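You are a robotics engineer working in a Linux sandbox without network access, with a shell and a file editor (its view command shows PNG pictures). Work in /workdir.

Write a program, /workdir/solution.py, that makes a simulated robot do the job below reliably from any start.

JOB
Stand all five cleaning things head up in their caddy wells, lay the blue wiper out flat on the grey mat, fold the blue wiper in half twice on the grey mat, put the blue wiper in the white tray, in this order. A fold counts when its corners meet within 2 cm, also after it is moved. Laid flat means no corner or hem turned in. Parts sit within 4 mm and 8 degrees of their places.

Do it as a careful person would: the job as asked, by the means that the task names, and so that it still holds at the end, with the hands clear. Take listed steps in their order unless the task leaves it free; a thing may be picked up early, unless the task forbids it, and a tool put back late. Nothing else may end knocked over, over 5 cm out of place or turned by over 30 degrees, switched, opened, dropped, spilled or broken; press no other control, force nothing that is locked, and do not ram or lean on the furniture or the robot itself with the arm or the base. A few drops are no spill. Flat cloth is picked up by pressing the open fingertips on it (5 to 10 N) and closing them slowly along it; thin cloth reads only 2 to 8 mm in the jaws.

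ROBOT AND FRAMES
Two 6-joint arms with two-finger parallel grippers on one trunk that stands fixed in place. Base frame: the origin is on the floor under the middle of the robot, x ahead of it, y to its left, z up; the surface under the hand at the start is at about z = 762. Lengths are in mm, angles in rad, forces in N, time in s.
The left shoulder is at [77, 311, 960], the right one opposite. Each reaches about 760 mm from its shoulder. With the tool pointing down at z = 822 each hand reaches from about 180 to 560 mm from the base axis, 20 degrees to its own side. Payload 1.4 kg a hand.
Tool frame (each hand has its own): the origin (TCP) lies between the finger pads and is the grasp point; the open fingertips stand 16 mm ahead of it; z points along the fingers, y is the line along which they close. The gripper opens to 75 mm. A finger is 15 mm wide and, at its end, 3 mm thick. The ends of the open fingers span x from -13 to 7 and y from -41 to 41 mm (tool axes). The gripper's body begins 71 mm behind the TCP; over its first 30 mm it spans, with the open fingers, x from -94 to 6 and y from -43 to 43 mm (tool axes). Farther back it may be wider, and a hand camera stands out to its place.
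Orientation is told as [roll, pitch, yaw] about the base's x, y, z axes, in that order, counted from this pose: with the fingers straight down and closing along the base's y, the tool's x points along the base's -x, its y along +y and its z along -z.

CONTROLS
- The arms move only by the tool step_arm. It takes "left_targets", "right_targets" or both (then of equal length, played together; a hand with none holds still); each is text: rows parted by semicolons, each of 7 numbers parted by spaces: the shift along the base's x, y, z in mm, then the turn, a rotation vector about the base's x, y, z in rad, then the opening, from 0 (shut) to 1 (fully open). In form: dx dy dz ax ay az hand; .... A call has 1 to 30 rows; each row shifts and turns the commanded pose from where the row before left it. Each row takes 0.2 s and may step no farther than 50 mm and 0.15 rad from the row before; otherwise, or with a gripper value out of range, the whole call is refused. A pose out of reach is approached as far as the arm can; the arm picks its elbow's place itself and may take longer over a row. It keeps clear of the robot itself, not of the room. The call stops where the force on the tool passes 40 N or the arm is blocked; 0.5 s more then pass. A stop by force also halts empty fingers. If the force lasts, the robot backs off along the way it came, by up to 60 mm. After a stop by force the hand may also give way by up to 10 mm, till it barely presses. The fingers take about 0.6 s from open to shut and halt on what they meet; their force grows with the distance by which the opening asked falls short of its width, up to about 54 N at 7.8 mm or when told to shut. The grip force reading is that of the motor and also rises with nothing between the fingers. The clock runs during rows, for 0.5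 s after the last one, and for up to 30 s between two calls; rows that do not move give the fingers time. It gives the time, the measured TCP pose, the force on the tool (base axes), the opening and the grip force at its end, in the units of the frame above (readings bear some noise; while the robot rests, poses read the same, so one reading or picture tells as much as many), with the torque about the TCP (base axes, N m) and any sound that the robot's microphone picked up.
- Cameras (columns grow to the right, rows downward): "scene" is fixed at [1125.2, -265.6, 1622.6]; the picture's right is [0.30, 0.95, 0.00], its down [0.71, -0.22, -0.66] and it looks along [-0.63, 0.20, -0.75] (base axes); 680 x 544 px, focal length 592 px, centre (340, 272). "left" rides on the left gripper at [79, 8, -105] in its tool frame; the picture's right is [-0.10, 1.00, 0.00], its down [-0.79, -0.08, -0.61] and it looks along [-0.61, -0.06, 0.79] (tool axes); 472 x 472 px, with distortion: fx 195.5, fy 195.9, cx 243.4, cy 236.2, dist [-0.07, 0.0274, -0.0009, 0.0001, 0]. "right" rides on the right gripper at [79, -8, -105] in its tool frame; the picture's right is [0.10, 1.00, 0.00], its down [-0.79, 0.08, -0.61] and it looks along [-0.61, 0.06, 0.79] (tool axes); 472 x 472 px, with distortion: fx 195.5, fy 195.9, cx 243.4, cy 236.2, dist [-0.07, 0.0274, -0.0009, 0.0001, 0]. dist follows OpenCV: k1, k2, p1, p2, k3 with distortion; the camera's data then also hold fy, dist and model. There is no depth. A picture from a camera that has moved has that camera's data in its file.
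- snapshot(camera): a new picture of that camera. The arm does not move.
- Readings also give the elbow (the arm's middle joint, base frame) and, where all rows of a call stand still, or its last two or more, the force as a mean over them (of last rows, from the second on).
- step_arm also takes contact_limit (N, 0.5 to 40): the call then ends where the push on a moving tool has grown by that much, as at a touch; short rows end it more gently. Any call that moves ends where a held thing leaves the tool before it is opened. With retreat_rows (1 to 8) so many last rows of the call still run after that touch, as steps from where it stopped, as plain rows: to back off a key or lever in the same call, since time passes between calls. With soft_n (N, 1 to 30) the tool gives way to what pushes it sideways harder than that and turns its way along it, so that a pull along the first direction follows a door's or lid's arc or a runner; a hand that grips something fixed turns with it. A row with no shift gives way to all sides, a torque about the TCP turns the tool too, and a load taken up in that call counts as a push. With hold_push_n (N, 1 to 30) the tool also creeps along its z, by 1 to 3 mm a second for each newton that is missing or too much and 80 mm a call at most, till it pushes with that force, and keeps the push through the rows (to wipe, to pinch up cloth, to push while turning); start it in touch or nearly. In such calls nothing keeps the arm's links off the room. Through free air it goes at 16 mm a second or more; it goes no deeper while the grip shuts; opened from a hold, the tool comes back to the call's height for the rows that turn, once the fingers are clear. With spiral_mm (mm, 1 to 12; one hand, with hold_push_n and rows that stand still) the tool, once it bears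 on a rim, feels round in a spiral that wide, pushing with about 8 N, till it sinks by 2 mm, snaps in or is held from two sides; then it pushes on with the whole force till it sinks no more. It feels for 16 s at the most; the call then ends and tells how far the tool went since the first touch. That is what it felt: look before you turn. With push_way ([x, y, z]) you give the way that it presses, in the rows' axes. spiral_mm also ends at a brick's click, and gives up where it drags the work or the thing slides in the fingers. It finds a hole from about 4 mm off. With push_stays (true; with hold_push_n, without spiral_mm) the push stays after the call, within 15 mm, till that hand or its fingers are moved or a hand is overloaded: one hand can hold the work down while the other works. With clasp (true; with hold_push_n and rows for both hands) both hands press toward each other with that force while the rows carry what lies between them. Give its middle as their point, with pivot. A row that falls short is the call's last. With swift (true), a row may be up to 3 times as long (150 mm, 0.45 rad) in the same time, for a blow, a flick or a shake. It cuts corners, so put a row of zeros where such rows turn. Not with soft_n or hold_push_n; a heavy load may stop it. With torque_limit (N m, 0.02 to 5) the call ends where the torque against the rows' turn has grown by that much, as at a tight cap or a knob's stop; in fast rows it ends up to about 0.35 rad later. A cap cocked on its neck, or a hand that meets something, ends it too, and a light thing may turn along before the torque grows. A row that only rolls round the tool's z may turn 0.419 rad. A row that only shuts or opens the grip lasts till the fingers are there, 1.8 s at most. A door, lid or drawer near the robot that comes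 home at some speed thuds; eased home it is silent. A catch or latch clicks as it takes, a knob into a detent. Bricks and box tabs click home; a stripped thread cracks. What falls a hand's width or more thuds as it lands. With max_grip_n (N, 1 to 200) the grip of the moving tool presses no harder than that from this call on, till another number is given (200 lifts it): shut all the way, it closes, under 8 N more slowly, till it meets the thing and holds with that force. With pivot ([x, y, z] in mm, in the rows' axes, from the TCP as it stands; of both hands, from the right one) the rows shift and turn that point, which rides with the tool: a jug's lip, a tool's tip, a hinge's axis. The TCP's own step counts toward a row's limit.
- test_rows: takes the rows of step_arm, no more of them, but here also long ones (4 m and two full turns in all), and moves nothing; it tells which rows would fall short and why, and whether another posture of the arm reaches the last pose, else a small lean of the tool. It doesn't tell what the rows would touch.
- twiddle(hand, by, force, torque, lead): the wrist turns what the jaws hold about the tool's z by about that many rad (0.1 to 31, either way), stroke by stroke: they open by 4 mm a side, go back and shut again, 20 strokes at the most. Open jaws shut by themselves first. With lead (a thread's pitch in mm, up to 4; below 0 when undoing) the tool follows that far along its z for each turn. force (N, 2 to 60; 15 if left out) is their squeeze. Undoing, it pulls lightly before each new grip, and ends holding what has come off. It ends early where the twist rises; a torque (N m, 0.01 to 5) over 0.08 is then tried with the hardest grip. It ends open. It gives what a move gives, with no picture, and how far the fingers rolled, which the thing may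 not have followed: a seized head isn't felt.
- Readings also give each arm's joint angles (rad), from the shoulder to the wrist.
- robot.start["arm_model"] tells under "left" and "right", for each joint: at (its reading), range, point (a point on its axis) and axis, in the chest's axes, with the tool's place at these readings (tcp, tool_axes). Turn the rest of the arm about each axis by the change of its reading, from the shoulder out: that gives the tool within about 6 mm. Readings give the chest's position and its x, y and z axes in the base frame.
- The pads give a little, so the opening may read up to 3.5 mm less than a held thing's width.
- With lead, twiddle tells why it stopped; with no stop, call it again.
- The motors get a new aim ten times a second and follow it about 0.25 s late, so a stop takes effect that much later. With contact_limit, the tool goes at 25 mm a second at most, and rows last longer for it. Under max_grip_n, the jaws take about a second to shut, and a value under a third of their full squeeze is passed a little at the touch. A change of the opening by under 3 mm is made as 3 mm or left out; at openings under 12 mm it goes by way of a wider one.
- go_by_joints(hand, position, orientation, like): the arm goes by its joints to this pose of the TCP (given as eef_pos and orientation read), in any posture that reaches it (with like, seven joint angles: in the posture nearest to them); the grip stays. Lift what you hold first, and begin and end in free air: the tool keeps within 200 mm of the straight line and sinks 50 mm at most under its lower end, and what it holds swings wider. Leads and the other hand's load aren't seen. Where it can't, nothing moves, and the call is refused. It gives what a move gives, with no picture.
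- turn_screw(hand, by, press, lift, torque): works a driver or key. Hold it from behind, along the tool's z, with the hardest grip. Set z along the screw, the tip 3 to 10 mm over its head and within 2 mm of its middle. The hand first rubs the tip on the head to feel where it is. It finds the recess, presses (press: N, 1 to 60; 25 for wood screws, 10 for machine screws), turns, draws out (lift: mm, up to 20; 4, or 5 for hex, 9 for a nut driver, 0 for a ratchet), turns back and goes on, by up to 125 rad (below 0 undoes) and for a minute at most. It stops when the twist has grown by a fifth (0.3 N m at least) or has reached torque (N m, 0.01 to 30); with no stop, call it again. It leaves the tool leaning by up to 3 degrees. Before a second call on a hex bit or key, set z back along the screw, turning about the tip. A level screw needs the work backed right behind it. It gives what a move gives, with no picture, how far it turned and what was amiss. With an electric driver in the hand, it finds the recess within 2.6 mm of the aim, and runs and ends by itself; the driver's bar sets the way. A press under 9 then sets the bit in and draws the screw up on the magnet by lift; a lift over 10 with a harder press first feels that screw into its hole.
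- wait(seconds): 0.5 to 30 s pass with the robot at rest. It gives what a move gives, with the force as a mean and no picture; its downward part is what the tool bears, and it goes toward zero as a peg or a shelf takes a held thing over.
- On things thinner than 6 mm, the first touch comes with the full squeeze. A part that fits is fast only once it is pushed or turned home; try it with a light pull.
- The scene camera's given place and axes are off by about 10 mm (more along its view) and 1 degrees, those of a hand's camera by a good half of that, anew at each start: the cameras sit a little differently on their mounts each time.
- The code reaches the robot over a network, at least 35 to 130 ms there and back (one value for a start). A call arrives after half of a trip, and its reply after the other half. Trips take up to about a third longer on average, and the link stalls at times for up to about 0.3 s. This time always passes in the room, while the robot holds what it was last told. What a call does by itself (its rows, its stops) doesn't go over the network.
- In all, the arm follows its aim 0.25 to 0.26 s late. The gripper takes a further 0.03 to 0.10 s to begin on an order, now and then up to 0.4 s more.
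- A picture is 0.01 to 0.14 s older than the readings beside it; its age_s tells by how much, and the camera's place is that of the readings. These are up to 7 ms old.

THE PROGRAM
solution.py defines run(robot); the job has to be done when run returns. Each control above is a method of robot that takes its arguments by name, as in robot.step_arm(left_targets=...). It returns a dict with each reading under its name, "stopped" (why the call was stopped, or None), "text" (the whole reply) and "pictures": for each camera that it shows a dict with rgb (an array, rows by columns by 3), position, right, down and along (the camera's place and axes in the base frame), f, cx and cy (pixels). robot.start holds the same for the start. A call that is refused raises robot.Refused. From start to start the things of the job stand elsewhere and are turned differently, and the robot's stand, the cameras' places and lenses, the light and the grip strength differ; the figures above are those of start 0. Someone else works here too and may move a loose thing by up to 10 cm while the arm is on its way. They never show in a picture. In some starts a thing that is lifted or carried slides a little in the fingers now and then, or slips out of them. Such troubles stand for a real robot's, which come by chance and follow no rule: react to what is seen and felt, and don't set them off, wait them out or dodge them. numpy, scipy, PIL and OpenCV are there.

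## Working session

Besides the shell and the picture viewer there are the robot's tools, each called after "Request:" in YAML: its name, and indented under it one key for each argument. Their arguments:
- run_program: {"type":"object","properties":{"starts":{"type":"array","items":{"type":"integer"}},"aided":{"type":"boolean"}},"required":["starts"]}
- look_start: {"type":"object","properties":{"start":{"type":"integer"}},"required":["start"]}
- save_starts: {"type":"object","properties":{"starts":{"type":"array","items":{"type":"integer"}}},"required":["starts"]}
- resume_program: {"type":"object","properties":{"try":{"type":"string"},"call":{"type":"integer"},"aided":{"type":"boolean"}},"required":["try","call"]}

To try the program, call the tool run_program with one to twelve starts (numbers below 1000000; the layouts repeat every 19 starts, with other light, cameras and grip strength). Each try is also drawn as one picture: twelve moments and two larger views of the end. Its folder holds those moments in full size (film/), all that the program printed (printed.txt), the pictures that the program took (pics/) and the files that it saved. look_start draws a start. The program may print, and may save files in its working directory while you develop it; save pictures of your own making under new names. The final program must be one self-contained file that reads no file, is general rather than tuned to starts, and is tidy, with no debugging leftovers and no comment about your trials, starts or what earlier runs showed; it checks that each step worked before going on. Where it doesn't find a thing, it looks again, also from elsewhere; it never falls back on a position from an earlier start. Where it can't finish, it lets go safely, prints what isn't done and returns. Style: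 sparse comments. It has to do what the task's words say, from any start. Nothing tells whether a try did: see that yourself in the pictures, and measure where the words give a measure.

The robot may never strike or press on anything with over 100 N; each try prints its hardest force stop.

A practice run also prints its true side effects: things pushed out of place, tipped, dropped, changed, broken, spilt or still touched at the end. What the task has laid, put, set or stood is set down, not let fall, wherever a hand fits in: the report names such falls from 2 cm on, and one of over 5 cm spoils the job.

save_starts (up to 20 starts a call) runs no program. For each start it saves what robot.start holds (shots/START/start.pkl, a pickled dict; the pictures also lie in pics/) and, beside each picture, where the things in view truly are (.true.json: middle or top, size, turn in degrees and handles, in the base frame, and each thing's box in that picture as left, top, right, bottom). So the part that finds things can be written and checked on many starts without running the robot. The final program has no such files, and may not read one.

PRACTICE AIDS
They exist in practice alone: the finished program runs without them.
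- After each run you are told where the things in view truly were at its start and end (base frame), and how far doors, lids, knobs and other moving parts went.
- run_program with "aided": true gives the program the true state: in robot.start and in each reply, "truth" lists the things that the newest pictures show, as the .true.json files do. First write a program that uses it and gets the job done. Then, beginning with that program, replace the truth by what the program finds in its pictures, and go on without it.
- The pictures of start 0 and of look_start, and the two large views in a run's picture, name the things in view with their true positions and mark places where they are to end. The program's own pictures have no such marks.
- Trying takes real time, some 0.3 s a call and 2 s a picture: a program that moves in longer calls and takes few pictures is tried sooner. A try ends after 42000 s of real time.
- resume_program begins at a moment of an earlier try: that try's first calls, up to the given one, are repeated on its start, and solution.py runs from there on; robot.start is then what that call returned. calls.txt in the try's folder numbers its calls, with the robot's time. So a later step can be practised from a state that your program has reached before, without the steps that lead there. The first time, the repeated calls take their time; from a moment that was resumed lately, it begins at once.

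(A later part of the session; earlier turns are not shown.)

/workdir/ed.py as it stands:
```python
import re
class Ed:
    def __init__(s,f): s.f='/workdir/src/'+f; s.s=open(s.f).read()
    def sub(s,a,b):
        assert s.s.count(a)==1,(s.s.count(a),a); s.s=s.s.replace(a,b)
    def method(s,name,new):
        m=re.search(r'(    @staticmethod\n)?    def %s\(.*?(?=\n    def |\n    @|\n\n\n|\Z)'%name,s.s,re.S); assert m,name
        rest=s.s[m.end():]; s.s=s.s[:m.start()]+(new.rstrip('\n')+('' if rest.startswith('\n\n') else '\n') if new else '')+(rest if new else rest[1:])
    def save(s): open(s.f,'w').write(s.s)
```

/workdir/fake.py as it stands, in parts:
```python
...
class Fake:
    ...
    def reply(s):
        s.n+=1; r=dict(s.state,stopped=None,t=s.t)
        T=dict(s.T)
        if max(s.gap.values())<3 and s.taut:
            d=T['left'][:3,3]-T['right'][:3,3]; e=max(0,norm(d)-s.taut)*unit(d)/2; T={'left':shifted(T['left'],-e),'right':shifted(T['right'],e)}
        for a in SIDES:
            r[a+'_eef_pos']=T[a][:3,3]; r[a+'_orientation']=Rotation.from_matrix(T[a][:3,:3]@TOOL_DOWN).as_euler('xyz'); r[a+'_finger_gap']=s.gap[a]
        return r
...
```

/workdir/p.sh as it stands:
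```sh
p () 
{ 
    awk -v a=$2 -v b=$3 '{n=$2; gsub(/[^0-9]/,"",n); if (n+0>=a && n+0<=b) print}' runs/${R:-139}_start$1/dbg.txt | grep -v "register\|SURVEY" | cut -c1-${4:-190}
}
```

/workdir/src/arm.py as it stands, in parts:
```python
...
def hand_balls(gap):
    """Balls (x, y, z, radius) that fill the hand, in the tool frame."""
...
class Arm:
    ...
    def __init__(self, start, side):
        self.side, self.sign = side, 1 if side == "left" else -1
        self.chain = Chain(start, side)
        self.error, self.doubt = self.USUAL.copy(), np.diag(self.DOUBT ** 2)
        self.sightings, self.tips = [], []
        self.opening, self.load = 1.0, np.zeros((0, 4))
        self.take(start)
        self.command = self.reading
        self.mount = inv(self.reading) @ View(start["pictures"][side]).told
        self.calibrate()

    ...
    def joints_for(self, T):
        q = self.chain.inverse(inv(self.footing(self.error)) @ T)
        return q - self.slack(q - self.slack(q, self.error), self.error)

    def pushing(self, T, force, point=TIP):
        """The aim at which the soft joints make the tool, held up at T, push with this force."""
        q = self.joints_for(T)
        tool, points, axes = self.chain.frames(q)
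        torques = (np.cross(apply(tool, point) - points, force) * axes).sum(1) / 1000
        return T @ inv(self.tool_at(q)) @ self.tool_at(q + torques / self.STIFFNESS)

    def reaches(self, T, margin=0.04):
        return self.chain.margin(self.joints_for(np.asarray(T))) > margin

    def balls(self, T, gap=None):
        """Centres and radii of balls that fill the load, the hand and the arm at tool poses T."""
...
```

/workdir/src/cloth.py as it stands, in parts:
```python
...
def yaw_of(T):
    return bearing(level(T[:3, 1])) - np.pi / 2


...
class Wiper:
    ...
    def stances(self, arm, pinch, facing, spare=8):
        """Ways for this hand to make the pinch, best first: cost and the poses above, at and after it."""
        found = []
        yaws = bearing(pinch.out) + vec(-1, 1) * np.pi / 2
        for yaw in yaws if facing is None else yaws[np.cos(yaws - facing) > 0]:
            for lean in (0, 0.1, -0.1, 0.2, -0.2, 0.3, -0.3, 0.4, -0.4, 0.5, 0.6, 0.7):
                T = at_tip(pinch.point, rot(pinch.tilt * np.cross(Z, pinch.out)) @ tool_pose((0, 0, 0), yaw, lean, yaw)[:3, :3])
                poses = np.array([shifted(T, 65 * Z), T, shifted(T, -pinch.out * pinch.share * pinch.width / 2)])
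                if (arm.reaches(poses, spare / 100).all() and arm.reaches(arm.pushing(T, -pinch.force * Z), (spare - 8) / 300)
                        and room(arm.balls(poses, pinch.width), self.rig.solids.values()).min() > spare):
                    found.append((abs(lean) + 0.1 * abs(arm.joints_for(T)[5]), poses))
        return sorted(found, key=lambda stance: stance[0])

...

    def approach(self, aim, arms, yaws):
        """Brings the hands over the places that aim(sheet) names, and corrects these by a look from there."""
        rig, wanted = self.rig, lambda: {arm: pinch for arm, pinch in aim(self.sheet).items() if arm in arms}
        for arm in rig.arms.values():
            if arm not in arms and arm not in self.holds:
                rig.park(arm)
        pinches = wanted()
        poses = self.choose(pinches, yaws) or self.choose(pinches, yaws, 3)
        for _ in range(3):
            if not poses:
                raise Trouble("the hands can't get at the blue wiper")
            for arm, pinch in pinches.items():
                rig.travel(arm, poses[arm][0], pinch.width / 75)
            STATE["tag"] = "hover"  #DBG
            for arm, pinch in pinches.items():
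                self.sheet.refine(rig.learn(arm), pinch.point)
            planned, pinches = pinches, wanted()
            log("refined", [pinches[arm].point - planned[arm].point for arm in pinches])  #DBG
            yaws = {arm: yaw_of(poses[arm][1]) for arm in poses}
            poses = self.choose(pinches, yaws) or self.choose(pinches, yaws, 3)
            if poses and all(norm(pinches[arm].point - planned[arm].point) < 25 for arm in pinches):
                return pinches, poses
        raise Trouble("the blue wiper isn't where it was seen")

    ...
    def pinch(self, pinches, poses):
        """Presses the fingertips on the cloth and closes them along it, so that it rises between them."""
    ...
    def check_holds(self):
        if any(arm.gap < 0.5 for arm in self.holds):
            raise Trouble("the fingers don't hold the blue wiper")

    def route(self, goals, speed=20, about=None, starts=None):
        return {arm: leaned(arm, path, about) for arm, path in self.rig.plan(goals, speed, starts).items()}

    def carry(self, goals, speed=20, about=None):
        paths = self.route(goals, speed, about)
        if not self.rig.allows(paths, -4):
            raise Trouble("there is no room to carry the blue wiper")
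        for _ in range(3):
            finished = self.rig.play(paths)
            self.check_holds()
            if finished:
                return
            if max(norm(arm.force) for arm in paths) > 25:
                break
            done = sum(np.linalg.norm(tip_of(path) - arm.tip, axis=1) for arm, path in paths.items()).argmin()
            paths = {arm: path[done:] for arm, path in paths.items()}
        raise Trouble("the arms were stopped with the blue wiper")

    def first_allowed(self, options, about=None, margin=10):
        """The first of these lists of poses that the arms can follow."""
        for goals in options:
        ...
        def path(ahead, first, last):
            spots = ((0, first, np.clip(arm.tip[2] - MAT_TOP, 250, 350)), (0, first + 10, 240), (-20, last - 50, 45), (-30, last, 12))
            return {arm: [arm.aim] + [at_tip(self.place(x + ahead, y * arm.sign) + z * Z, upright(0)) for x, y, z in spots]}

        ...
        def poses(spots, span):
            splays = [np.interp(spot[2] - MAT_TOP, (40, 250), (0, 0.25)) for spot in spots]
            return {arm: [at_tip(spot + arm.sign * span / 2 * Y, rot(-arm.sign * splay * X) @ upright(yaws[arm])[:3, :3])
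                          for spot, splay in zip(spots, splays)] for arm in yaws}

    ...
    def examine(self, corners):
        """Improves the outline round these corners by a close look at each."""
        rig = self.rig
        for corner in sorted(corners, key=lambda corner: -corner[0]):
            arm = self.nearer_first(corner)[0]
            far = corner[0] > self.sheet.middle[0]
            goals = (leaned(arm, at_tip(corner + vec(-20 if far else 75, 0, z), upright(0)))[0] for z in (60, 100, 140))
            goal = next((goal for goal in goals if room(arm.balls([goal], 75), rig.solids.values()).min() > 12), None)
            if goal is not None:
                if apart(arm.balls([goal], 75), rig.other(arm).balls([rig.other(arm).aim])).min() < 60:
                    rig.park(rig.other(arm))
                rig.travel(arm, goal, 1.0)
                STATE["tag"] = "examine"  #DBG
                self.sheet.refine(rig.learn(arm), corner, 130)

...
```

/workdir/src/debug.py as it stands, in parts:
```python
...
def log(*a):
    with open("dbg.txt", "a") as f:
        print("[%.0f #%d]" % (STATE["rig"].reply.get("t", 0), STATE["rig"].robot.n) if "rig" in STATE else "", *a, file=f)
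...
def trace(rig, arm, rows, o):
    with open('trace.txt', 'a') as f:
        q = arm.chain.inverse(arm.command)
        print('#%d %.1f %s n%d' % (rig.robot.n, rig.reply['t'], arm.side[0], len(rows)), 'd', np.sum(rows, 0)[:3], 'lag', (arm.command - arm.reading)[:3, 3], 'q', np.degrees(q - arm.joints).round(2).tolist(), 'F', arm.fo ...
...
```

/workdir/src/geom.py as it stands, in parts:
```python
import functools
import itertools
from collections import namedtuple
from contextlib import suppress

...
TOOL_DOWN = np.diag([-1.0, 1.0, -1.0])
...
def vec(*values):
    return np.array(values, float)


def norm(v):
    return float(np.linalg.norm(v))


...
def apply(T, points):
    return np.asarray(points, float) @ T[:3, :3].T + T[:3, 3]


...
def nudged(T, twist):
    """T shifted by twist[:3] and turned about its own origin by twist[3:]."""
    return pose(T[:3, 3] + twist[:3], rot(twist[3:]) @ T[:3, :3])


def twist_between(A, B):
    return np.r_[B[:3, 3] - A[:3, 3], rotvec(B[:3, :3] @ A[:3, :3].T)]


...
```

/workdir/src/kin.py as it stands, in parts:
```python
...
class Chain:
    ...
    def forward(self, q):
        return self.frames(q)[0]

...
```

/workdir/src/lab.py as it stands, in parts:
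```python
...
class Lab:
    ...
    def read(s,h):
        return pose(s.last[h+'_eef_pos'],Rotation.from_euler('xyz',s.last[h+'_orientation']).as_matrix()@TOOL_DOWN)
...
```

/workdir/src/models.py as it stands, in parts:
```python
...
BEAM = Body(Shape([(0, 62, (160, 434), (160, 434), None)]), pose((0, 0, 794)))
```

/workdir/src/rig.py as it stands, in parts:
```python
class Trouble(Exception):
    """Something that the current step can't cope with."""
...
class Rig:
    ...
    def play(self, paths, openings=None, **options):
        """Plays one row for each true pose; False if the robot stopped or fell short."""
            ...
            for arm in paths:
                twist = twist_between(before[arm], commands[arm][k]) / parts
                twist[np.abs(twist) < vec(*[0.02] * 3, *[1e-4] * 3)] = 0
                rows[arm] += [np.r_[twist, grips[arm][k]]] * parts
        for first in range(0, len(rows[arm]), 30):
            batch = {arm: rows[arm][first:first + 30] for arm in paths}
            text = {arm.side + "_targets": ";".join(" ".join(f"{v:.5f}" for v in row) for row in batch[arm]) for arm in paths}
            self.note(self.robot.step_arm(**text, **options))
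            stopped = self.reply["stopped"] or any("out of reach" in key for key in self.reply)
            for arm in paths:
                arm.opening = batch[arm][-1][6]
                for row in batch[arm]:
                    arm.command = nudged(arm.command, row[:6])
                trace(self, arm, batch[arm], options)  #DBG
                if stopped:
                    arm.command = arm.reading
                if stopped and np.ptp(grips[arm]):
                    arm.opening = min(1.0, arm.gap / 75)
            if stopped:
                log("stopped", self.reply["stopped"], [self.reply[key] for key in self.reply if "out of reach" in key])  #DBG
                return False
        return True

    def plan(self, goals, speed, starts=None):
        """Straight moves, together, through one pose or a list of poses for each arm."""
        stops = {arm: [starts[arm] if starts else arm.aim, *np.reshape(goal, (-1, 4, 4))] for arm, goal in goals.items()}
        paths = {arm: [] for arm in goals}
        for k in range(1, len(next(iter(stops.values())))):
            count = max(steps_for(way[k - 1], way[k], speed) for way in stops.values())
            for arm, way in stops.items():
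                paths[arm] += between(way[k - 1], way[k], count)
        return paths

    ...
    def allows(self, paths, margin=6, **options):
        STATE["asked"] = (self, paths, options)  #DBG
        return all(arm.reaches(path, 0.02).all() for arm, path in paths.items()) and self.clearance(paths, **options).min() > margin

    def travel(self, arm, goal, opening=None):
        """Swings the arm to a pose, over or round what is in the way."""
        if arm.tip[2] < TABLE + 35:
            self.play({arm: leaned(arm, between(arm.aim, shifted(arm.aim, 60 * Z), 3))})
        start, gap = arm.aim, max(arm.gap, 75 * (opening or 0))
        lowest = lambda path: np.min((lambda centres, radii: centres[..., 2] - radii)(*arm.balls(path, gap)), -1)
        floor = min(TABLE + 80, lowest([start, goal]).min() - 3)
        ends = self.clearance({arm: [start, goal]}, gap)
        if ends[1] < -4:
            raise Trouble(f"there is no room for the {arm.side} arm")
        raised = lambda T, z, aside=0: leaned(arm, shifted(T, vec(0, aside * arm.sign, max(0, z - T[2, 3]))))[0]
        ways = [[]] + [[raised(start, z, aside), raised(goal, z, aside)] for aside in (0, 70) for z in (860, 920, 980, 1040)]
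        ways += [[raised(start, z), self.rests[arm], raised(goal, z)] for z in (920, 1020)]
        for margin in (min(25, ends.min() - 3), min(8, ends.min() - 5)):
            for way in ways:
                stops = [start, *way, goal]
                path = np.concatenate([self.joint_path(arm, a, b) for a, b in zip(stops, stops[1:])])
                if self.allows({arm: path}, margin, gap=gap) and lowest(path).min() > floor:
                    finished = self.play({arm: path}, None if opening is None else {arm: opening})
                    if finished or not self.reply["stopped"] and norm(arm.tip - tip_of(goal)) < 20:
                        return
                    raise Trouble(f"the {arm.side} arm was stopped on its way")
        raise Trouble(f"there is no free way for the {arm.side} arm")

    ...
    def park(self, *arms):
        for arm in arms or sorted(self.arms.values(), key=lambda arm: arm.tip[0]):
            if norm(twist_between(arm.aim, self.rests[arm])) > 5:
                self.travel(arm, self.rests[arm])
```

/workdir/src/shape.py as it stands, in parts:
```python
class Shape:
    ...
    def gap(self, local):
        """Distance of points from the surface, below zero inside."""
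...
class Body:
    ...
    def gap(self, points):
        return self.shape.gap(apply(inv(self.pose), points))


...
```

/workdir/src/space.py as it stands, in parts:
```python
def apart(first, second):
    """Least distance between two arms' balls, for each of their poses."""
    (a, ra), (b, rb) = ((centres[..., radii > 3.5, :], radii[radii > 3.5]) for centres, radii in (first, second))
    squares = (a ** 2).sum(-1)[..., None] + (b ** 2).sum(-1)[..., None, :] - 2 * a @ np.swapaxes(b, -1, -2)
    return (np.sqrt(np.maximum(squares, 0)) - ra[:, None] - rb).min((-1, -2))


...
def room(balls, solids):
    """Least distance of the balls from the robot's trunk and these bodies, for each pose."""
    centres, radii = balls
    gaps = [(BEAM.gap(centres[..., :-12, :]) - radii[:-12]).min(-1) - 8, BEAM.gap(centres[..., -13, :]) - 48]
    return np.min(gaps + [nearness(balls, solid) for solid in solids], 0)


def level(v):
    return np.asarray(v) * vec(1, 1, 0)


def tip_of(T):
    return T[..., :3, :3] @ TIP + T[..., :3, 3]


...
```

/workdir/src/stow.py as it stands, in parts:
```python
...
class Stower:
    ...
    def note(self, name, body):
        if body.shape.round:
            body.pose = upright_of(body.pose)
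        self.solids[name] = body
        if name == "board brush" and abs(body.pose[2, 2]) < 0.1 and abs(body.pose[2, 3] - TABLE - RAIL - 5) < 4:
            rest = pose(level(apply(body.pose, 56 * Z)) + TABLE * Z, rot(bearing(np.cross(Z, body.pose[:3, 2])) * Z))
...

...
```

```bash
cd /workdir; cat > e1.py <<'EOF'
from ed import Ed
e=Ed('geom.py'); e.sub("import itertools\n","import itertools\nimport re\n"); e.save()
e=Ed('arm.py')
e.sub("        self.command = self.reading\n","        self.command, self.adrift = self.reading, False\n")
e.save()
e=Ed('rig.py')
e.sub('''            stopped = self.reply["stopped"] or any("out of reach" in key for key in self.reply)
            for arm in paths:
                arm.opening = batch[arm][-1][6]
                for row in batch[arm]:
                    arm.command = nudged(arm.command, row[:6])
                trace(self, arm, batch[arm], options)  #DBG
                if stopped:
                    arm.command = arm.reading
                if stopped and np.ptp(grips[arm]):
                    arm.opening = min(1.0, arm.gap / 75)
            if stopped:
''','''            if not self.follow(batch):
''')
e.sub('''    def plan(self, goals''','''    def follow(self, batch):
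        """Keeps track of the commanded poses through the rows that were played; tells whether all were."""
        stopped = bool(self.reply["stopped"])
        shorts = {arm: short for arm in batch
                  if (short := re.search(arm.side + r" hand out of reach.*?row (\\d+):.*?short by ([\\d.]+)", self.reply["text"]))}
        played = min((int(short[1]) for short in shorts.values()), default=None)
        for arm, rows in batch.items():
            for row in rows[:played]:
                arm.command, arm.opening = nudged(arm.command, row[:6]), row[6]
            if arm in shorts:
                arm.command = nudged(arm.command, -row[:6] * min(1, float(shorts[arm][2]) / max(norm(row[:3]), 1)))
            trace(self, arm, rows, "")  #DBG
            if stopped:
                arm.command = arm.reading
            if stopped and rows[0][6] != rows[-1][6]:
                arm.opening = min(1.0, arm.gap / 75)
            arm.adrift |= stopped or arm in shorts
        return not (stopped or shorts)

    def anchor(self, arm):
        """After a stop the commanded pose is known only roughly; this sets it anew."""
        if arm.adrift:
            angles = Rotation.from_matrix(arm.command[:3, :3] @ TOOL_DOWN).as_euler("xyz")
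            with suppress(self.robot.Refused):
                before = arm.reading  #DBG
                self.note(self.robot.go_by_joints(hand=arm.side, position=arm.command[:3, 3].tolist(), orientation=angles.tolist(),
                                                  like=list(self.reply[arm.side + "_joint angles"])))
                arm.adrift = bool(self.reply["stopped"])
                log("NOTE anchor", arm.side, (arm.command - before)[:3, 3], twist_between(arm.reading, arm.command) * vec(1, 1, 1, 57, 57, 57), self.reply["stopped"])  #DBG

    def plan(self, goals''')
e.sub('''norm(arm.tip - tip_of(goal)) < 20:
                        return
''','''norm(arm.tip - tip_of(goal)) < 20:
                        return self.anchor(arm)
''')
e.save()
EOF
PYTHONPATH=. python3 e1.py; cat src/stow.py
```

```text
def upright_of(T):
    """The pose of a round thing with its spin taken out."""
    axis = T[:3, 2]
    across = unit(np.cross(Y, axis) if axis[2] > 0.7 else np.cross(Z, axis))
    return pose(T[:3, 3], np.c_[across, np.cross(axis, across), axis])


class Stower:
    """Finds the cleaning things and stands them in their wells with the left hand."""

    LOOKS = ((330, 480, 990, -0.9, 0.1), (300, 300, 1000, 0, 0), (330, 150, 990, 0.9, 0.1), (490, 360, 970, 0.2, 0.4))
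    MORE_LOOKS = ((420, 560, 960, 0.3, 0.3), (590, 300, 950, 0, 0.7), (480, 80, 960, 0.3, 0.4), (300, 60, 980, -0.6, 0.1))

    def __init__(self, rig):
        self.rig, self.arm, self.solids = rig, rig.left, rig.solids
        self.held = self.taken = None

    def others(self, name):
        return [body for other, body in self.solids.items() if other not in (name, "rest", "tray")]

    def locate_caddy(self, views, *more):
        """Finds the caddy, or corrects its pose and that of the things in it."""
        old, others = self.solids.get("caddy"), self.others("caddy") + list(more)
        body = old and refitted(views, old, others, 0.6)
        if not old or body.share < 0.6:
            left = FIELD[..., 1] > self.rig.mat.pose[1, 3] - 100
            boxes = likely_boxes(views, "slate", CADDY_HALF, TABLE + CADDY_TOP, np.arange(36) * np.pi / 36, left)
            boxes = [T for box in boxes for T in spun(box, FLIPS) if not old or T[:3, 0] @ old.pose[:3, 0] > 0]
            body = fitted(views, CADDY, boxes + [body.pose] if old else boxes, others, (10, 7, 4, 2, 2))
        compare(self.rig, "caddy", "caddy", body, body and old and (body.pose - old.pose)[:3, 3])  #DBG
        if not body or body.share < 0.4 or body.found < 30:
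            return False
        for name in filter(self.seated, SHAPES):
            self.solids[name].pose = body.pose @ inv(old.pose) @ self.solids[name].pose
        self.solids["caddy"] = body
        return True

    def locate(self, views, name):
        """Looks for a thing where it was last seen, and else all over these pictures."""
        shape, others, old = SHAPES[name], self.others(name), self.solids.pop(name, None)
        known = refitted(views, old or Body(shape, seat(self.solids["caddy"], name)), others, 0.4)
        bodies = [known] * int(known.share > 0.22 and known.support > 0.22)
        stowed = bodies and norm(known.pose[:3, 3] - seat(self.solids["caddy"], name)[:3, 3]) < 6
        if min(known.share, known.support) < (0.3 if stowed else 0.5):
            body = fitted(views, shape, likely_poses(views, name), others)
            bodies += [body] * bool(body and body.share > 0.38 and body.support > 0.35 and body.found > 35)
        compare(self.rig, "locate", name, max(bodies, key=merit) if bodies else known, "" if bodies else "LOST")  #DBG
        if bodies:
            self.note(name, max(bodies, key=merit))
        return bool(bodies)

    def note(self, name, body):
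        if body.shape.round:
            body.pose = upright_of(body.pose)
        self.solids[name] = body
        if name == "board brush" and abs(body.pose[2, 2]) < 0.1 and abs(body.pose[2, 3] - TABLE - RAIL - 5) < 4:
            rest = pose(level(apply(body.pose, 56 * Z)) + TABLE * Z, rot(bearing(np.cross(Z, body.pose[:3, 2])) * Z))
            self.solids.setdefault("rest", Body(REST, rest @ pose(-19 * X)))

    def survey(self):
        rig, arm, views = self.rig, self.arm, []
        STATE["tag"] = "find"  #DBG
        for looks in (self.LOOKS, self.MORE_LOOKS):
            for x, y, z, yaw, lean in looks:
                rig.travel(arm, leaned(arm, tool_pose((x, y, z), yaw, lean, yaw))[0], 1.0)
                views.append(rig.learn(arm) if len(arm.sightings) < 12 else rig.look(arm.side))
            views.append(rig.look("scene"))
            if self.locate_caddy(views) and all([self.locate(views, name) for name in SHAPES]):
                return
        if "caddy" not in self.solids:
            raise Trouble("the caddy isn't in sight")

    def seated(self, name):
        if name not in self.solids:
            return False
        off = inv(seat(self.solids["caddy"], name)) @ self.solids[name].pose
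        return norm(off[:2, 3] + 45 * off[:2, 2]) < 5 and abs(off[2, 3]) < 5 and off[2, 2] > 0.98

    def confirm(self, views, name, surveyed):
        """Corrects a thing's pose by these pictures, which tell little about how far off a standing thing is."""
        body = refitted(views, self.solids[name], self.others(name), 0.5)
        newest = fitted(views[-1:], body.shape, [body.pose], self.others(name), (3, 2))
        if body.share < 0.3 or newest.found < 0.2 * newest.due - 3 or min(body.support, newest.support) < 0.2:
            raise Trouble(f"the {name} isn't where it was seen")
        change, sight = (body.pose - surveyed)[:3, 3], unit(body.pose[:3, 3] - views[-1].eye)
        if surveyed[2, 2] > 0.7 and norm(change) < 12:
            body.pose = shifted(body.pose, (np.clip(change @ sight, -2.5, 2.5) - change @ sight) * sight)
        compare(self.rig, "confirm", name, body, "%.2f %.0f/%.0f" % (newest.support, newest.found, newest.due))  #DBG
        self.note(name, body)

    def descend(self, goal, heights, point=TIP):
        """Comes down in steps, each aimed beyond its goal by what the arm trailed in the one before; gives the last lag."""
        arm = self.arm
        lag = lambda: np.clip(apply(arm.aim, point) - apply(arm.pose, point), -12, 12)
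        for height in heights:
            step = shifted(goal, height * Z)
            if not self.rig.move({arm: shifted(step, lag())}, 5) and norm(apply(arm.pose, point) - apply(step, point)) > 7:
                raise Trouble("the left hand was stopped")
        return lag()

    def take(self, move):
        rig, arm, name, shape = self.rig, self.arm, move.name, SHAPES[move.name]
        goal = lambda: self.solids[name].pose @ move.spin @ move.grasp
        surveyed = self.solids[name].pose
        width, top = width_in(shape, move.grasp), apply(surveyed, shape.length * Z)[2]
        centres, radii = arm.balls(goal())
        near = max(top + 18 - tip_of(goal())[2], 40)
        STATE["tag"] = "hover"  #DBG
        high = TABLE + 140 - (centres[:-12, 2] - radii[:-12]).min()
        rig.travel(arm, leaned(arm, shifted(goal(), max(high, near + 20) * Z))[0], min(1.0, (width + WIDER) / 75))
        views = [rig.look(arm.side)]
        self.confirm(views, name, surveyed)
        rig.move({arm: leaned(arm, shifted(goal(), near * Z), margin=0.03)}, 20)
        views.append(rig.look(arm.side))
        self.confirm(views, name, surveyed)
        if not rig.allows({arm: [goal(), shifted(goal(), 20 * Z)]}, -3, skip=[name, "rest"]):
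            raise Trouble(f"there is no room to take the {name}")
        self.descend(goal(), (near - 12, 14, 5, 0))
        log("at", arm.tip - tip_of(goal()), arm.force)  #DBG
        rig.grip({arm: 0.0}, 3, max_grip_n=SQUEEZE[name])
        log("gap", arm.gap - width)  #DBG
        if abs(arm.gap - width + 1.5) > 4.5:
            raise Trouble(f"the fingers missed the {name}")
        # The jaws centre the thing and set it square to them.
        off = twist_between(np.eye(4), inv(arm.pose) @ goal()) * vec(1, 0, 1, 0, 1, 0)
        self.hold(self.solids.pop(name).shape, nudged(np.eye(4), off) @ inv(move.grasp))
        self.taken = arm.pose
        self.rise(70)

    def hold(self, shape, held):
        balls = filling(shape)
        self.held, self.arm.load = held, np.c_[apply(held, balls[:, :3]), balls[:, 3]]

    def check_hold(self, move):
        if self.arm.gap < 3:
            raise Trouble(f"the {move.name} has slipped out of the fingers")

    def in_hand(self, view, name):
        """Two fits of the held thing: where it was, and where it is if it fits much better slid down or swung round."""
        arm = self.arm

        def fit(slide, shift, turn, reaches):
            T, lever = arm.pose @ self.held @ pose(-slide * Z), np.kron(np.eye(2), arm.pose[:3, :3])
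            lever[:3, 3:] = np.cross(arm.pose[:3, :3].T, T[:3, 3] - arm.tip).T
            body = Body(SHAPES[name], T, lever @ spread_of((shift, 0.7, shift), (0.7, turn, 0.7)) @ lever.T)
            align([view], [body], reaches, self.others(name))
            return body

        near = fit(0, 1.2, 1.5, (5, 3, 2, 2))
        if near.share > 0.72:
            return near, near
        far = max((fit(slide, 5, 12, (24, 16, 10, 6, 3, 2)[first:]) for slide in range(0, 50, 9) for first in (0, 3)), key=lambda body: body.found)
        return near, far if far.share > 0.36 and far.found > 1.25 * near.found + 3 else near

    def sight(self, move):
        """Measures in one picture how the thing sits in the hand and where its well is."""
        view, foot = self.rig.look(self.arm.side), lambda thing: apply(inv(self.arm.pose), thing.pose[:3, 3])
        near, thing = self.in_hand(view, move.name)
        if norm(foot(thing) - foot(near)) > 8:
            # What lies behind the thing can pass for its foot, so a slide has to show from higher up as well.
            slid = foot(thing)
            self.rise(20)
            view = self.rig.look(self.arm.side)
            near, thing = self.in_hand(view, move.name)
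            log("NOTE slid", (slid - foot(near)).round(), (foot(thing) - foot(near)).round())  #DBG
            thing = thing if norm(foot(thing) - slid) < 9 else near
        compare(self.rig, "sight0", move.name, thing, apply(inv(self.arm.pose), thing.pose[:3, 3]) - self.held[:3, 3], "due %.0f" % thing.due)  #DBG
        if thing.found < 0.15 * thing.due - 3:
            raise Trouble(f"the {move.name} doesn't sit in the hand as it should")
        self.taken = None
        self.hold(thing.shape, inv(self.arm.pose) @ thing.pose)
        if move.home:
            in_view = match_outline(view, self.solids["caddy"], 2, [thing])
            views = [view] if in_view and in_view[-1] > 45 else [view, self.rig.look("scene")]
            if not self.locate_caddy(views, thing):
                raise Trouble("the caddy isn't where it was seen")

    def goal(self, move):
        return self.solids["caddy"].pose @ move.place @ inv(self.held)

    def bring(self, move):
        """Brings the thing over its place; gives the move, planned anew if the thing or the caddy has shifted too far."""
        rig, arm = self.rig, self.arm
        # At first there is room for a thing that has slid down on the way.
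        for height in (48, 25, 25, 25, 25)[int(norm(level(self.goal(move)[:3, 3] - arm.pose[:3, 3])) < 20):]:
            before = self.goal(move)
            STATE["tag"] = "sight"  #DBG
            rig.travel(arm, leaned(arm, shifted(before, (DEPTH + height) * Z), margin=0.04)[0])
            self.check_hold(move)
            self.sight(move)
            if not rig.allows({arm: [self.goal(move), shifted(self.goal(move), (DEPTH + 15) * Z)]}, -2, skip=["caddy"]):
                move = self.replan(move.name, move.home)
            elif height == 25 and norm(twist_between(before, self.goal(move)) * vec(1, 1, 1, 100, 100, 100)) < 5:
                return move
        raise Trouble(f"the hand can't bring the {move.name} to its place")

    def replan(self, name, home):
        stands = SHAPES[name].length < 100
        for targets in [None] if home else [free_places(self.rig, name, standing) for standing in (stands, not stands)]:
            move = Ways(self.rig, name, np.eye(4)[None], targets, grasp=inv(self.held)).best()
            if np.isfinite(move.cost):
                return move
        raise Trouble(f"the hand can't bring the {name} to its place")

    def enter(self, move, attempt):
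        """Dips one edge of the foot into the well, draws it against the wall and rights the thing, pressing lightly."""
        rig, arm, shape, foot = self.rig, self.arm, SHAPES[move.name], self.held[:3, 3]
        mouth = shifted(self.goal(move) @ self.held, DEPTH * Z + 1.8 * np.sqrt(attempt) * heading(2.4 * attempt))
        radius = norm(shape.sections[0][2])
        angle = 0.8 / np.sqrt(radius)

        def tilted(way, part, ahead, up, force=np.zeros(3)):
            return arm.pushing(nudged(mouth, np.r_[ahead * way + up * Z, part * angle * np.cross(Z, way)]) @ inv(self.held), force, foot)

        def ease(way):
            path = np.array([tilted(way, 1, -3, 15), tilted(way, 1, 0, -1, 1.5 * way - 2 * Z)])
            space = min(arm.chain.margin(arm.joints_for(path)).min() * 80, rig.clearance({arm: path}, skip=["caddy"]).min(), 6)
            return space - abs(abs(way @ path[0, :3, 1]) - attempt % 3 / 2) + 2 * min(arm.joints_for(path[0])[2], 1)

        way = max((heading(bearing(mouth[:3, 0]) + k * np.pi / 4) for k in range(1, 9, 1 if shape.round else 2)), key=ease)
        while angle > 0.1 and ease(way) < 2:
            angle *= 0.8
        lag = self.descend(tilted(way, 1, -3, radius * angle), (14, 8, 5, 3), foot)
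        log("rim", apply(arm.pose, foot) - apply(tilted(way, 1, -3, radius * angle + 3), foot), "way", way, "%.1f ease %.1f angle %.2f" % (way @ arm.pose[:3, 1], ease(way), angle))  #DBG
        stops = [tilted(way, 1, -3, 0, -Z), tilted(way, 1, 0, -1, 1.5 * way - 2 * Z), tilted(way, 0.3, 0, -2, way - 3 * Z), tilted(way, 0, 0, -3, -2.5 * Z)]
        rig.move({arm: [shifted(T, lag) for T in stops]}, 6)
        log("in", apply(arm.pose, foot) - mouth[:3, 3], arm.force)  #DBG
        return apply(arm.pose, foot)[2] < mouth[2, 3] - 6

    def set_down(self, move):
        rig, arm = self.rig, self.arm
        for attempt in range(9):
            move = self.bring(move)
            goal, foot = self.goal(move), self.held[:3, 3]
            short = lambda: apply(arm.pose, foot)[2] - apply(goal, foot)[2]
            if not move.home:
                self.descend(goal, (DEPTH, 16), foot)
                place = nudged(goal @ self.held, twist_between(arm.pose, arm.aim) * vec(0, 0, 0, 1, 1, 0))
                self.descend(place @ inv(self.held), (8, 3, -1, -3), foot)
                log("stood", np.degrees(twist_between(arm.pose, goal)[3:]))  #DBG
            elif self.enter(move, attempt):
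                goal = shifted(goal, level(apply(arm.pose, foot) - apply(goal, foot)) / 2)
                rig.move({arm: [goal, arm.pushing(shifted(goal, -3 * Z), -2 * Z, foot)]}, 6)
                if short() > 3:
                    log("WIGGLE", short())  #DBG
                    rocked = [nudged(goal, np.r_[-3 * Z + 4 * heading(k * np.pi / 2) * (k < 6), 0, 0, 0]) for k in range(7)]
                    rig.move({arm: [arm.pushing(T, -4 * Z, foot) for T in rocked]}, 6)
            log("home", apply(arm.pose, foot) - apply(self.goal(move), foot), arm.force)  #DBG
            self.check_hold(move)
            if short() < min(12 + 6 * attempt, 23) or not move.home:
                return self.release(move, self.goal(move) @ self.held)
            # A foot that meets the caddy too soon has slid down, or is farther from the camera than it seemed.
            early, sight = short() - DEPTH, foot - arm.mount[:3, 3]
            if early > 7:
                self.hold(SHAPES[move.name], self.held @ pose(-early * Z))
            elif early > 2:
                self.hold(SHAPES[move.name], shifted(self.held, -0.7 * early * sight / (arm.pose[2, :3] @ sight)))
            self.rise(max(25 - early, 25))
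        raise Trouble(f"the {move.name} doesn't go into its well")

    def release(self, move, place):
        rig, arm, shape = self.rig, self.arm, SHAPES[move.name]
        rig.move({arm: arm.pose}, 6)
        rig.grip({arm: min(1.0, (max(arm.gap, width_in(shape, move.grasp)) + 8) / 75)}, max_grip_n=200)
        self.note(move.name, Body(shape, place))
        self.held, arm.load = None, np.zeros((0, 4))
        self.rise(max(apply(place, shape.length * Z)[2] + 20 - arm.tip[2], 40))

    def rise(self, height):
        start = self.arm.pose
        self.rig.play({self.arm: leaned(self.arm, between(start, shifted(start, height * Z), 6), margin=0.03)})

    def let_go(self, move):
        """Sets the thing down on the mat, or where it was taken if its hold is unknown, and draws the hand clear."""
        rig, arm = self.rig, self.arm
        if self.held is not None and arm.gap > 3:
            self.rise(35)
            with suppress(Trouble):
                return self.set_down(self.replan(move.name, False))
        if self.held is not None and arm.gap > 3:
            log("LAST RESORT", why())  #DBG
            low = np.min(apply(arm.pose, arm.load[:, :3])[:, 2] - arm.load[:, 3]) - MAT_TOP
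            goals = [shifted(arm.pose, level(T[:3, 3] - arm.tip) - low * Z) for T in free_places(rig, move.name, True)[::24]]
            goals = [goal for goal in goals if rig.allows({arm: [goal, shifted(goal, 60 * Z)]})]
            for goal in goals[:1] if self.taken is None else [self.taken]:
                with suppress(Trouble):
                    rig.travel(arm, shifted(goal, 60 * Z))
                    rig.move({arm: goal}, 5, contact_limit=12)
        if self.held is not None:
            self.release(move, arm.pose @ self.held)
        elif arm.opening < 0.1:
            self.release(move, self.solids[move.name].pose)

    def stow_all(self):
        """Gives the names of the things that aren't in their wells at the end."""
        failed, idle, unseated = [], 0, lambda: [name for name in SHAPES if not self.seated(name)]
        for left in range(18, -1, -1):
            self.survey()
            checkpoint(self.rig, "found")  #DBG
            if not unseated() or not left or idle == 2:
                break
            idle += 1
            while names := [name for name in unseated() if name in self.solids]:
                move = plan_moves(self.rig, names, failed)[0]
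                log("MOVE", move.name, move.home, "cost %.1f lean %.1f h%.0f" % (move.cost, np.arctan2(-move.grasp[2, 0], -move.grasp[2, 2]), tip_of(move.grasp)[2]), 'up %.0f' % move.place[2, 2])  #DBG
                if np.isinf(move.cost):
                    break
                idle = 0
                try:
                    self.take(move)
                    self.set_down(move)
                except Trouble:
                    log("TROUBLE", sys.exception(), why()); STATE["tag"] = "trouble"; self.rig.look("left"); self.rig.look("scene")  #DBG
                    failed.append(move)
                    self.let_go(move)
                    break
                checkpoint(self.rig, "stowed")  #DBG
                if not move.home:
                    break
        return unseated()
```

```bash
cd /workdir && cat > e1.py <<'EOF'
from ed import Ed
e=Ed('stow.py'); e.sub("body.found < 30:","body.found < (20 if body.share > 0.8 else 30):"); e.save()
e=Ed('cloth.py')
e.method('carry','''    def carry(self, goals, speed=20, about=None):
        rig, paths = self.rig, self.route(goals, speed, about)
        if not rig.allows(paths, -4):
            raise Trouble("there is no room to carry the blue wiper")
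        for _ in range(5):
            finished = rig.play(paths)
            self.check_holds()
            misses = np.max([np.linalg.norm(tip_of(path) - tip_of(arm.aim), axis=1) for arm, path in paths.items()], 0)
            if finished or not rig.reply["stopped"] and misses[-1] < 22:
                return
            if max(norm(arm.force) for arm in paths) > 25:
                break
            # Rows that the robot can't reach are left out.
            done = min(misses.argmin() + (0 if rig.reply["stopped"] else 2), len(misses) - 1)
            paths = {arm: path[done:] for arm, path in paths.items()}
        raise Trouble("the arms were stopped with the blue wiper")
''')
e.sub('''                if (arm.reaches(poses, spare / 100).all() and arm.reaches(arm.pushing(T, -pinch.force * Z), (spare - 8) / 300)
                        and room(arm.balls(poses, pinch.width), self.rig.solids.values()).min() > spare):
                    found.append((abs(lean) + 0.1 * abs(arm.joints_for(T)[5]), poses))
''','''                if (arm.reaches(poses, spare / 100).all() and arm.reaches(push := arm.pushing(T, -pinch.force * Z), (spare - 8) / 300)
                        and room(arm.balls(poses, pinch.width), self.rig.solids.values()).min() > spare):
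                    cramped = max(0, 30 - room(arm.balls([poses[0], push], pinch.width), ()).min())
                    found.append((abs(lean) + 0.1 * abs(arm.joints_for(T)[5]) + cramped / 40, poses))
''')
e.save()
EOF
PYTHONPATH=. python3 e1.py; source p.sh; p 183 216 232 150; R=127 p 145 218 229 150; grep -E "^#22[2-6] " runs/139_start183/trace.txt; python3 - <<'EOF'
exec(open('/workdir/dev.py').read())
for r,n in (('139_start183',225),('127_start145',225),('127_start133',328),('135_start152',335),('139_start178',917)):
    D=pickle.load(open(f'runs/{r}/log.pkl','rb')); e=[e for e in D['log'] if e['n']<n][-1]; T=e['tools']['right']
    print(r,e['n'],e['tag'],tip_of(T).round(),'yaw',round(yaw_of(T),2),'z axis',T[:3,2],'base err',D['arms']['right']['error'][6:9].round(), np.degrees(D['arms']['right']['error'][3:6]).round(1))
EOF
```

```text
[358 #219] caddy cad s0.83 f371 u1.00 [ 0.8  0.5 -0.4] tilt 0/0 [-0.5 -0.8 -0.8]
[358 #219] locate dis s0.59 f126 u0.61 [ 0.3 -0.2  1.4] tilt 1/0 
[358 #219] locate tub s0.78 f165 u0.75 [0.6 0.3 0.7] tilt 0/0 
[358 #219] locate pen s0.66 f104 u0.75 [ 0.6 -0.3 -0.4] tilt 0/0 
[358 #219] locate bru s0.83 f114 u0.85 [ 0.7 -0.5  1.9] tilt 0/0 
[358 #219] locate bot s0.68 f61 u0.71 [0.9 0.1 0.8] tilt 0/0 
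[358 #219] LEFT []
[358 #219] SEATS dis [0, 2, 6] t0 tub [1, 1, 6] t0 pen [1, 1, 6] t0 bru [0, 1, 6] t0 bot [0, 0, 6] t0
[361 #221] CHOICE drag [3] [3.]
[367 #223] refined [array([-2.8, -2.9,  0. ])]
[370 #225] stopped None ["row 6 (row 6: the arm would meet the robot's body; short by 5.0 mm and 0.017 rad)"]
[370 #225] pressed right [-0.7 -0.7  1.1] [1.1 2.3 7.2]
[372 #226] stopped None ["row 1 (row 1: the arm would meet the robot's body; short by 22.0 mm and 0.07 rad)"]
[372 #227] stopped None ["row 1 (row 1: the arm would meet the robot's body; short by 13.0 mm and 0.035 rad)"]
[373 #228] stopped None ["row 1 (row 1: the arm would meet the robot's body; short by 10.0 mm and 0.035 rad)"]
[376 #231] lifted right GAP 2.0
[364 #219] caddy cad s0.83 f349 u1.00 [-0.7 -1.3 -0.6] tilt 0/0 [-1.  -0.2 -0.8]
[364 #219] locate dis s0.66 f163 u0.62 [-0.  -0.1  0.4] tilt 1/0 
[364 #219] locate tub s0.83 f153 u0.75 [ 0.5 -0.7  0.7] tilt 0/0 
[364 #219] locate pen s0.62 f90 u0.77 [ 0.2 -0.3 -0.5] tilt 0/0 
[364 #219] locate bru s0.65 f73 u0.73 [ 0.1 -0.3  2. ] tilt 0/0 
[364 #219] locate bot s0.64 f49 u0.72 [ 0.8 -0.5  0.9] tilt 0/0 
[364 #219] LEFT []
[364 #219] SEATS dis [-2, 0, 6] t0 tub [-1, 0, 6] t0 pen [-1, -1, 6] t0 bru [-1, -1, 6] t0 bot [0, -1, 6] t0
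[367 #221] CHOICE drag [3] [2.]
[373 #223] refined [array([ 6.7, -3.4,  0. ])]
[377 #225] stopped None ["row 6 (row 6: the arm would meet the robot's body; short by 6.0 mm and 0.017 rad)"]
[377 #225] pressed right [-2.2  0.  -0.1] [ 0.2 -0.3  5.3]
[378 #226] stopped None ["row 1 (row 1: the arm would meet the robot's body; short by 20.0 mm and 0.07 rad)"]
[379 #227] stopped None ["row 1 (row 1: the arm would meet the robot's body; short by 16.0 mm and 0.052 rad)"]
[380 #228] stopped None ["row 1 (row 1: the arm would meet the robot's body; short by 12.0 mm and 0.035 rad)"]
#222 366.8 r n23 d [  21.1  224.9 -168.2] lag [-0.2  1.1  0.1] q [0.24, -0.18, 0.17, -0.16, 0.02, -0.39] F [ 0.8 -0.6  0.5]  
#224 368.3 r n3 d [ -3.   -1.6 -52.5] lag [-0.8  0.4 -1.6] q [0.32, 0.53, -0.05, -0.19, 0.15, 0.46] F [-0.3  0.5  1.1]  
#225 370.2 r n6 d [-19.4  -3.9 -21.2] lag [-18.8  -3.  -10.4] q [0.29, 1.59, 1.21, 0.81, -1.8, 0.3] F [1.1 2.3 7.2]  
#226 371.5 r n7 d [-18.8  -3.  -10.6] lag [-15.9  -1.  -10.3] q [0.15, 1.66, 1.15, 0.01, -2.12, 0.35] F [-0.8  0.5  6.1]  
139_start183 223 hover [ 278. -229.  826.] yaw -3.92 z axis [-0. -0. -1.] base err [10. 10. -4.] [3.9 0.5 1.8]
127_start145 223 hover [ 283. -225.  827.] yaw -3.85 z axis [-0.  0. -1.] base err [21.  5. -4.] [4.3 1.1 2.1]
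127_start133 325 hover [298. -39. 828.] yaw -3.2 z axis [ 0.19 -0.01 -0.98] base err [23.  2. -7.] [ 5.9 -1.1 -1.1]
135_start152 332 hover [299.  54. 828.] yaw -3.75 z axis [ 0.   -0.01 -1.  ] base err [13. 13. -8.] [ 6.1 -0.9 -1. ]
139_start178 915 hover [301. 193. 822.] yaw -3.07 z axis [ 0.2   0.09 -0.98] base err [14.  5. -3.] [ 2.1 -1.2  1.3]
```

```bash
cd /workdir && cat > e1.py <<'EOF'
from ed import Ed
e=Ed('space.py')
e.sub('''def level(v):''','''def told_room(arm, T):
    """The hand's distance from the trunk as the robot reckons it, which stops at about 20 mm."""
    balls = hand_balls(40)
    return (BEAM.gap(apply(arm.chain.forward(arm.joints_for(T)), balls[:, :3])) - balls[:, 3]).min()


def level(v):''')
e.save()
e=Ed('cloth.py')
e.sub('''min() > spare):
                    cramped = max(0, 30 - room(arm.balls([poses[0], push], pinch.width), ()).min())
                    found.append((abs(lean) + 0.1 * abs(arm.joints_for(T)[5]) + cramped / 40, poses))
''','''min() > spare and told_room(arm, push) > 14 + spare):
                    found.append((abs(lean) + 0.1 * abs(arm.joints_for(T)[5]), poses))
''')
e.sub('''            for arm, pinch in pinches.items():
                rig.travel(arm, poses[arm][0], pinch.width / 75)
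''','''            if len(poses) > 1:
                self.make_way(self.right, poses[self.right][0], 15)
            for arm, pinch in pinches.items():
                rig.travel(arm, poses[arm][0], pinch.width / 75)
''')
e.sub('''    def approach(self''','''    def make_way(self, arm, goal, berth):
        other = self.rig.other(arm)
        if apart(arm.balls([goal], 75), other.balls([other.aim])).min() < berth:
            self.rig.park(other)

    def approach(self''')
e.sub('''                if apart(arm.balls([goal], 75), rig.other(arm).balls([rig.other(arm).aim])).min() < 60:
                    rig.park(rig.other(arm))
''','''                self.make_way(arm, goal, 60)
''')
e.save()
EOF
PYTHONPATH=. python3 e1.py; cat fake.py | head -60; cat t_h.py; grep -n "def load_run" -A14 dev.py; cat tf.sh
```

```text
exec(open('dev.py').read())
class Fake:
    """kinematic stand-in"""
    class Refused(Exception): pass
    def __init__(s,start):
        s.start=start; s.n=0; s.truth=None; s.t=0; s.state={k:v for k,v in start.items() if k.startswith(('left','right'))}
        s.T={a:pose(start[a+'_eef_pos'],Rotation.from_euler('xyz',start[a+'_orientation']).as_matrix()@TOOL_DOWN) for a in SIDES}; s.gap={a:75 for a in SIDES}; s.taut=None
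    def reply(s):
        s.n+=1; r=dict(s.state,stopped=None,t=s.t)
        T=dict(s.T)
        if max(s.gap.values())<3 and s.taut:
            d=T['left'][:3,3]-T['right'][:3,3]; e=max(0,norm(d)-s.taut)*unit(d)/2; T={'left':shifted(T['left'],-e),'right':shifted(T['right'],e)}
        for a in SIDES:
            r[a+'_eef_pos']=T[a][:3,3]; r[a+'_orientation']=Rotation.from_matrix(T[a][:3,:3]@TOOL_DOWN).as_euler('xyz'); r[a+'_finger_gap']=s.gap[a]
        return r
    def step_arm(s,**k):
        for a in SIDES:
            if a+'_targets' in k:
                rows=[np.array(r.split(),float) for r in k[a+'_targets'].split(';')]
                for r in rows:
                    assert norm(r[:3])<=50 and norm(r[3:6])<=0.15 and 0<=r[6]<=1
                    s.T[a]=nudged(s.T[a],r[:6]); s.gap[a]=max(2,75*r[6])
        s.t+=0.2*len(rows)+0.5; return s.reply()
    def wait(s,seconds): return s.reply()
    def snapshot(s,camera):
        p=s.start['pictures'][camera]; return dict(pictures={camera:{**p,'rgb':np.zeros((8,8,3),np.uint8)}})
def log(*a): print(*a)
def record(*a): pass
def checkpoint(*a,**k): pass
def judge(*a): pass
def report(*a): pass
def fake_rig(cp):
    D=pickle.load(open(cp,'rb')); f=Fake(D['start']); rig=Rig(f); rig.mat,rig.scene_pose,rig.gains=Body(MAT,D['mat']),D['scene'],D['gains']
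    rig.solids={n:Body({**SHAPES,'caddy':CADDY,'tray':TRAY,'rest':REST}[n],T) for n,T in D['solids'].items()}
    for s,a in rig.arms.items(): a.__dict__.update(D['arms'][s]); f.T[s]=a.command
    rig.note(f.reply()); return rig,D
def logged_sheet(run,n):
    return Sheet(view_of(next(e for e in load_run(run)['log'] if e['n']==n)))
Sheet.refine=lambda *a:None
Rig.learn=lambda *a:None
def poly(pts):
    S=Sheet.__new__(Sheet); S.z=MAT_TOP; S.shown=np.ones(S.GRID.shape[:2],bool)
    m=np.zeros(S.GRID.shape[:2],np.uint8); cv2.fillPoly(m,[np.int32((np.array(pts)[:,:2]-S.GRID[0,0,:2])[:,::-1]/S.CELL)],1); S.blue=np.float32(m); S.trace(); return S
def rect(c,a,b): return poly([c+vec(i*a/2,j*b/2,0) for i,j in ((1,1),(1,-1),(-1,-1),(-1,1))])
def layout_rig(n,stowed=True):
    start=pickle.load(open(f'shots/{n}/start.pkl','rb')); T={}
    for f in glob.glob(f'shots/{n}/pics/*.true.json'): T.update(tdict(json.load(open(f))['things']))
    f=Fake(start); rig=Rig(f); rig.note(f.reply()); rig.T=T
    rig.mat=Body(MAT,pose(vec(*T['grey mat']['top'][:2],MAT_TOP))); t=T['wiper tray']
    rig.solids['tray']=Body(TRAY,pose(vec(*t['top'][:2],TABLE),rot(np.radians(t['yaw'])*Z)))
    C=rig.solids['caddy']=Body(CADDY,truth_pose(T['cleaning caddy']))
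    for k,sh in SHAPES.items(): rig.solids[k]=Body(sh,C.pose@pose((WELLS[k][0],0,4)) if stowed else truth_pose(T[k]))
    return rig
top_falls_short=lambda *a:False
# offline: hang, catch, slanting lay, let_go, hem lay
exec(open('fake.py').read())
def log(*a): pass
LOG.append({})
def pairs(*a): pass
def trace(*a): pass
def own_corners(rig): return np.zeros((4,3))
for n in map(int,sys.argv[1:]):
  res=[]
  for H in (150,200,240,320,'left'):
    rig=layout_rig(n); w=Folder(rig); rig.park(); R,L=rig.right,rig.left; r=''
    w.lowest=lambda views,guess: R.tip-(300 if H=='left' else H)*Z+vec(10,10,0)
    w.section=lambda views,point: (point,80,-1.2)
    grip=rig.grip; drops=[]
    def g(o,*a,**k):
        if len(w.holds)==1 and max(o.values())>.3: drops.append(round(list(o)[0].tip[2]-MAT_TOP))
        return grip(o,*a,**k)
    rig.grip=g
    try:
        w.sheet=rect(w.place(),294,294)
        if H=='left': w.hang_up(); w.offer(); rig.grip({R:.5}); del w.holds[R]; raise Trouble('left')
        w.hang_up(); w.offer(); rig.robot.taut=H-10; w.hang_up=w.offer=lambda:0; w.lay_slanting(); r='ok'
    except Trouble as t: r=str(t)[-22:]; w.let_go()
    res.append((H,r,drops))
  for way in (1,-1):
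    rig=layout_rig(n); w=Folder(rig); rig.park(); w.sheet=rect(w.place(),294,294); w.way=-way; rig.robot.taut=215
    try: res.append(w.lay_square(9))
    except Trouble as t: res.append(str(t))
  print(n,*res)
33:def load_run(d):
34-    D=pickle.load(open(d+'/log.pkl','rb'))
35-    files={}
36-    for f in sorted(glob.glob(d+'/pics/*.png'),key=lambda f:int(os.path.basename(f).split('_')[0])):
37-        b=os.path.basename(f)
38-        if not b.startswith('000'): files.setdefault(b.split('_')[1][:-4],[]).append(f)
39-    cnt={}
40-    for e in D['log']:
41-        cnt[e['cam']]=cnt.get(e['cam'],0)+1
42-    if not files: return D
43-    idx={c:len(files[c])-cnt[c] for c in cnt}
44-    for e in D['log']:
45-        e['file']=files[e['cam']][idx[e['cam']]]; idx[e['cam']]+=1
46-    return D
47-def view_of(e):
./m.sh >/dev/null; (python3 t_f.py 0 1 2 3 4 5 6 7 8 > /tmp/a.txt 2>&1 & python3 t_f.py 9 10 11 12 13 14 15 16 17 18 > /tmp/b.txt 2>&1; wait); cat /tmp/a.txt /tmp/b.txt | sed 's/np.float64//g'
```

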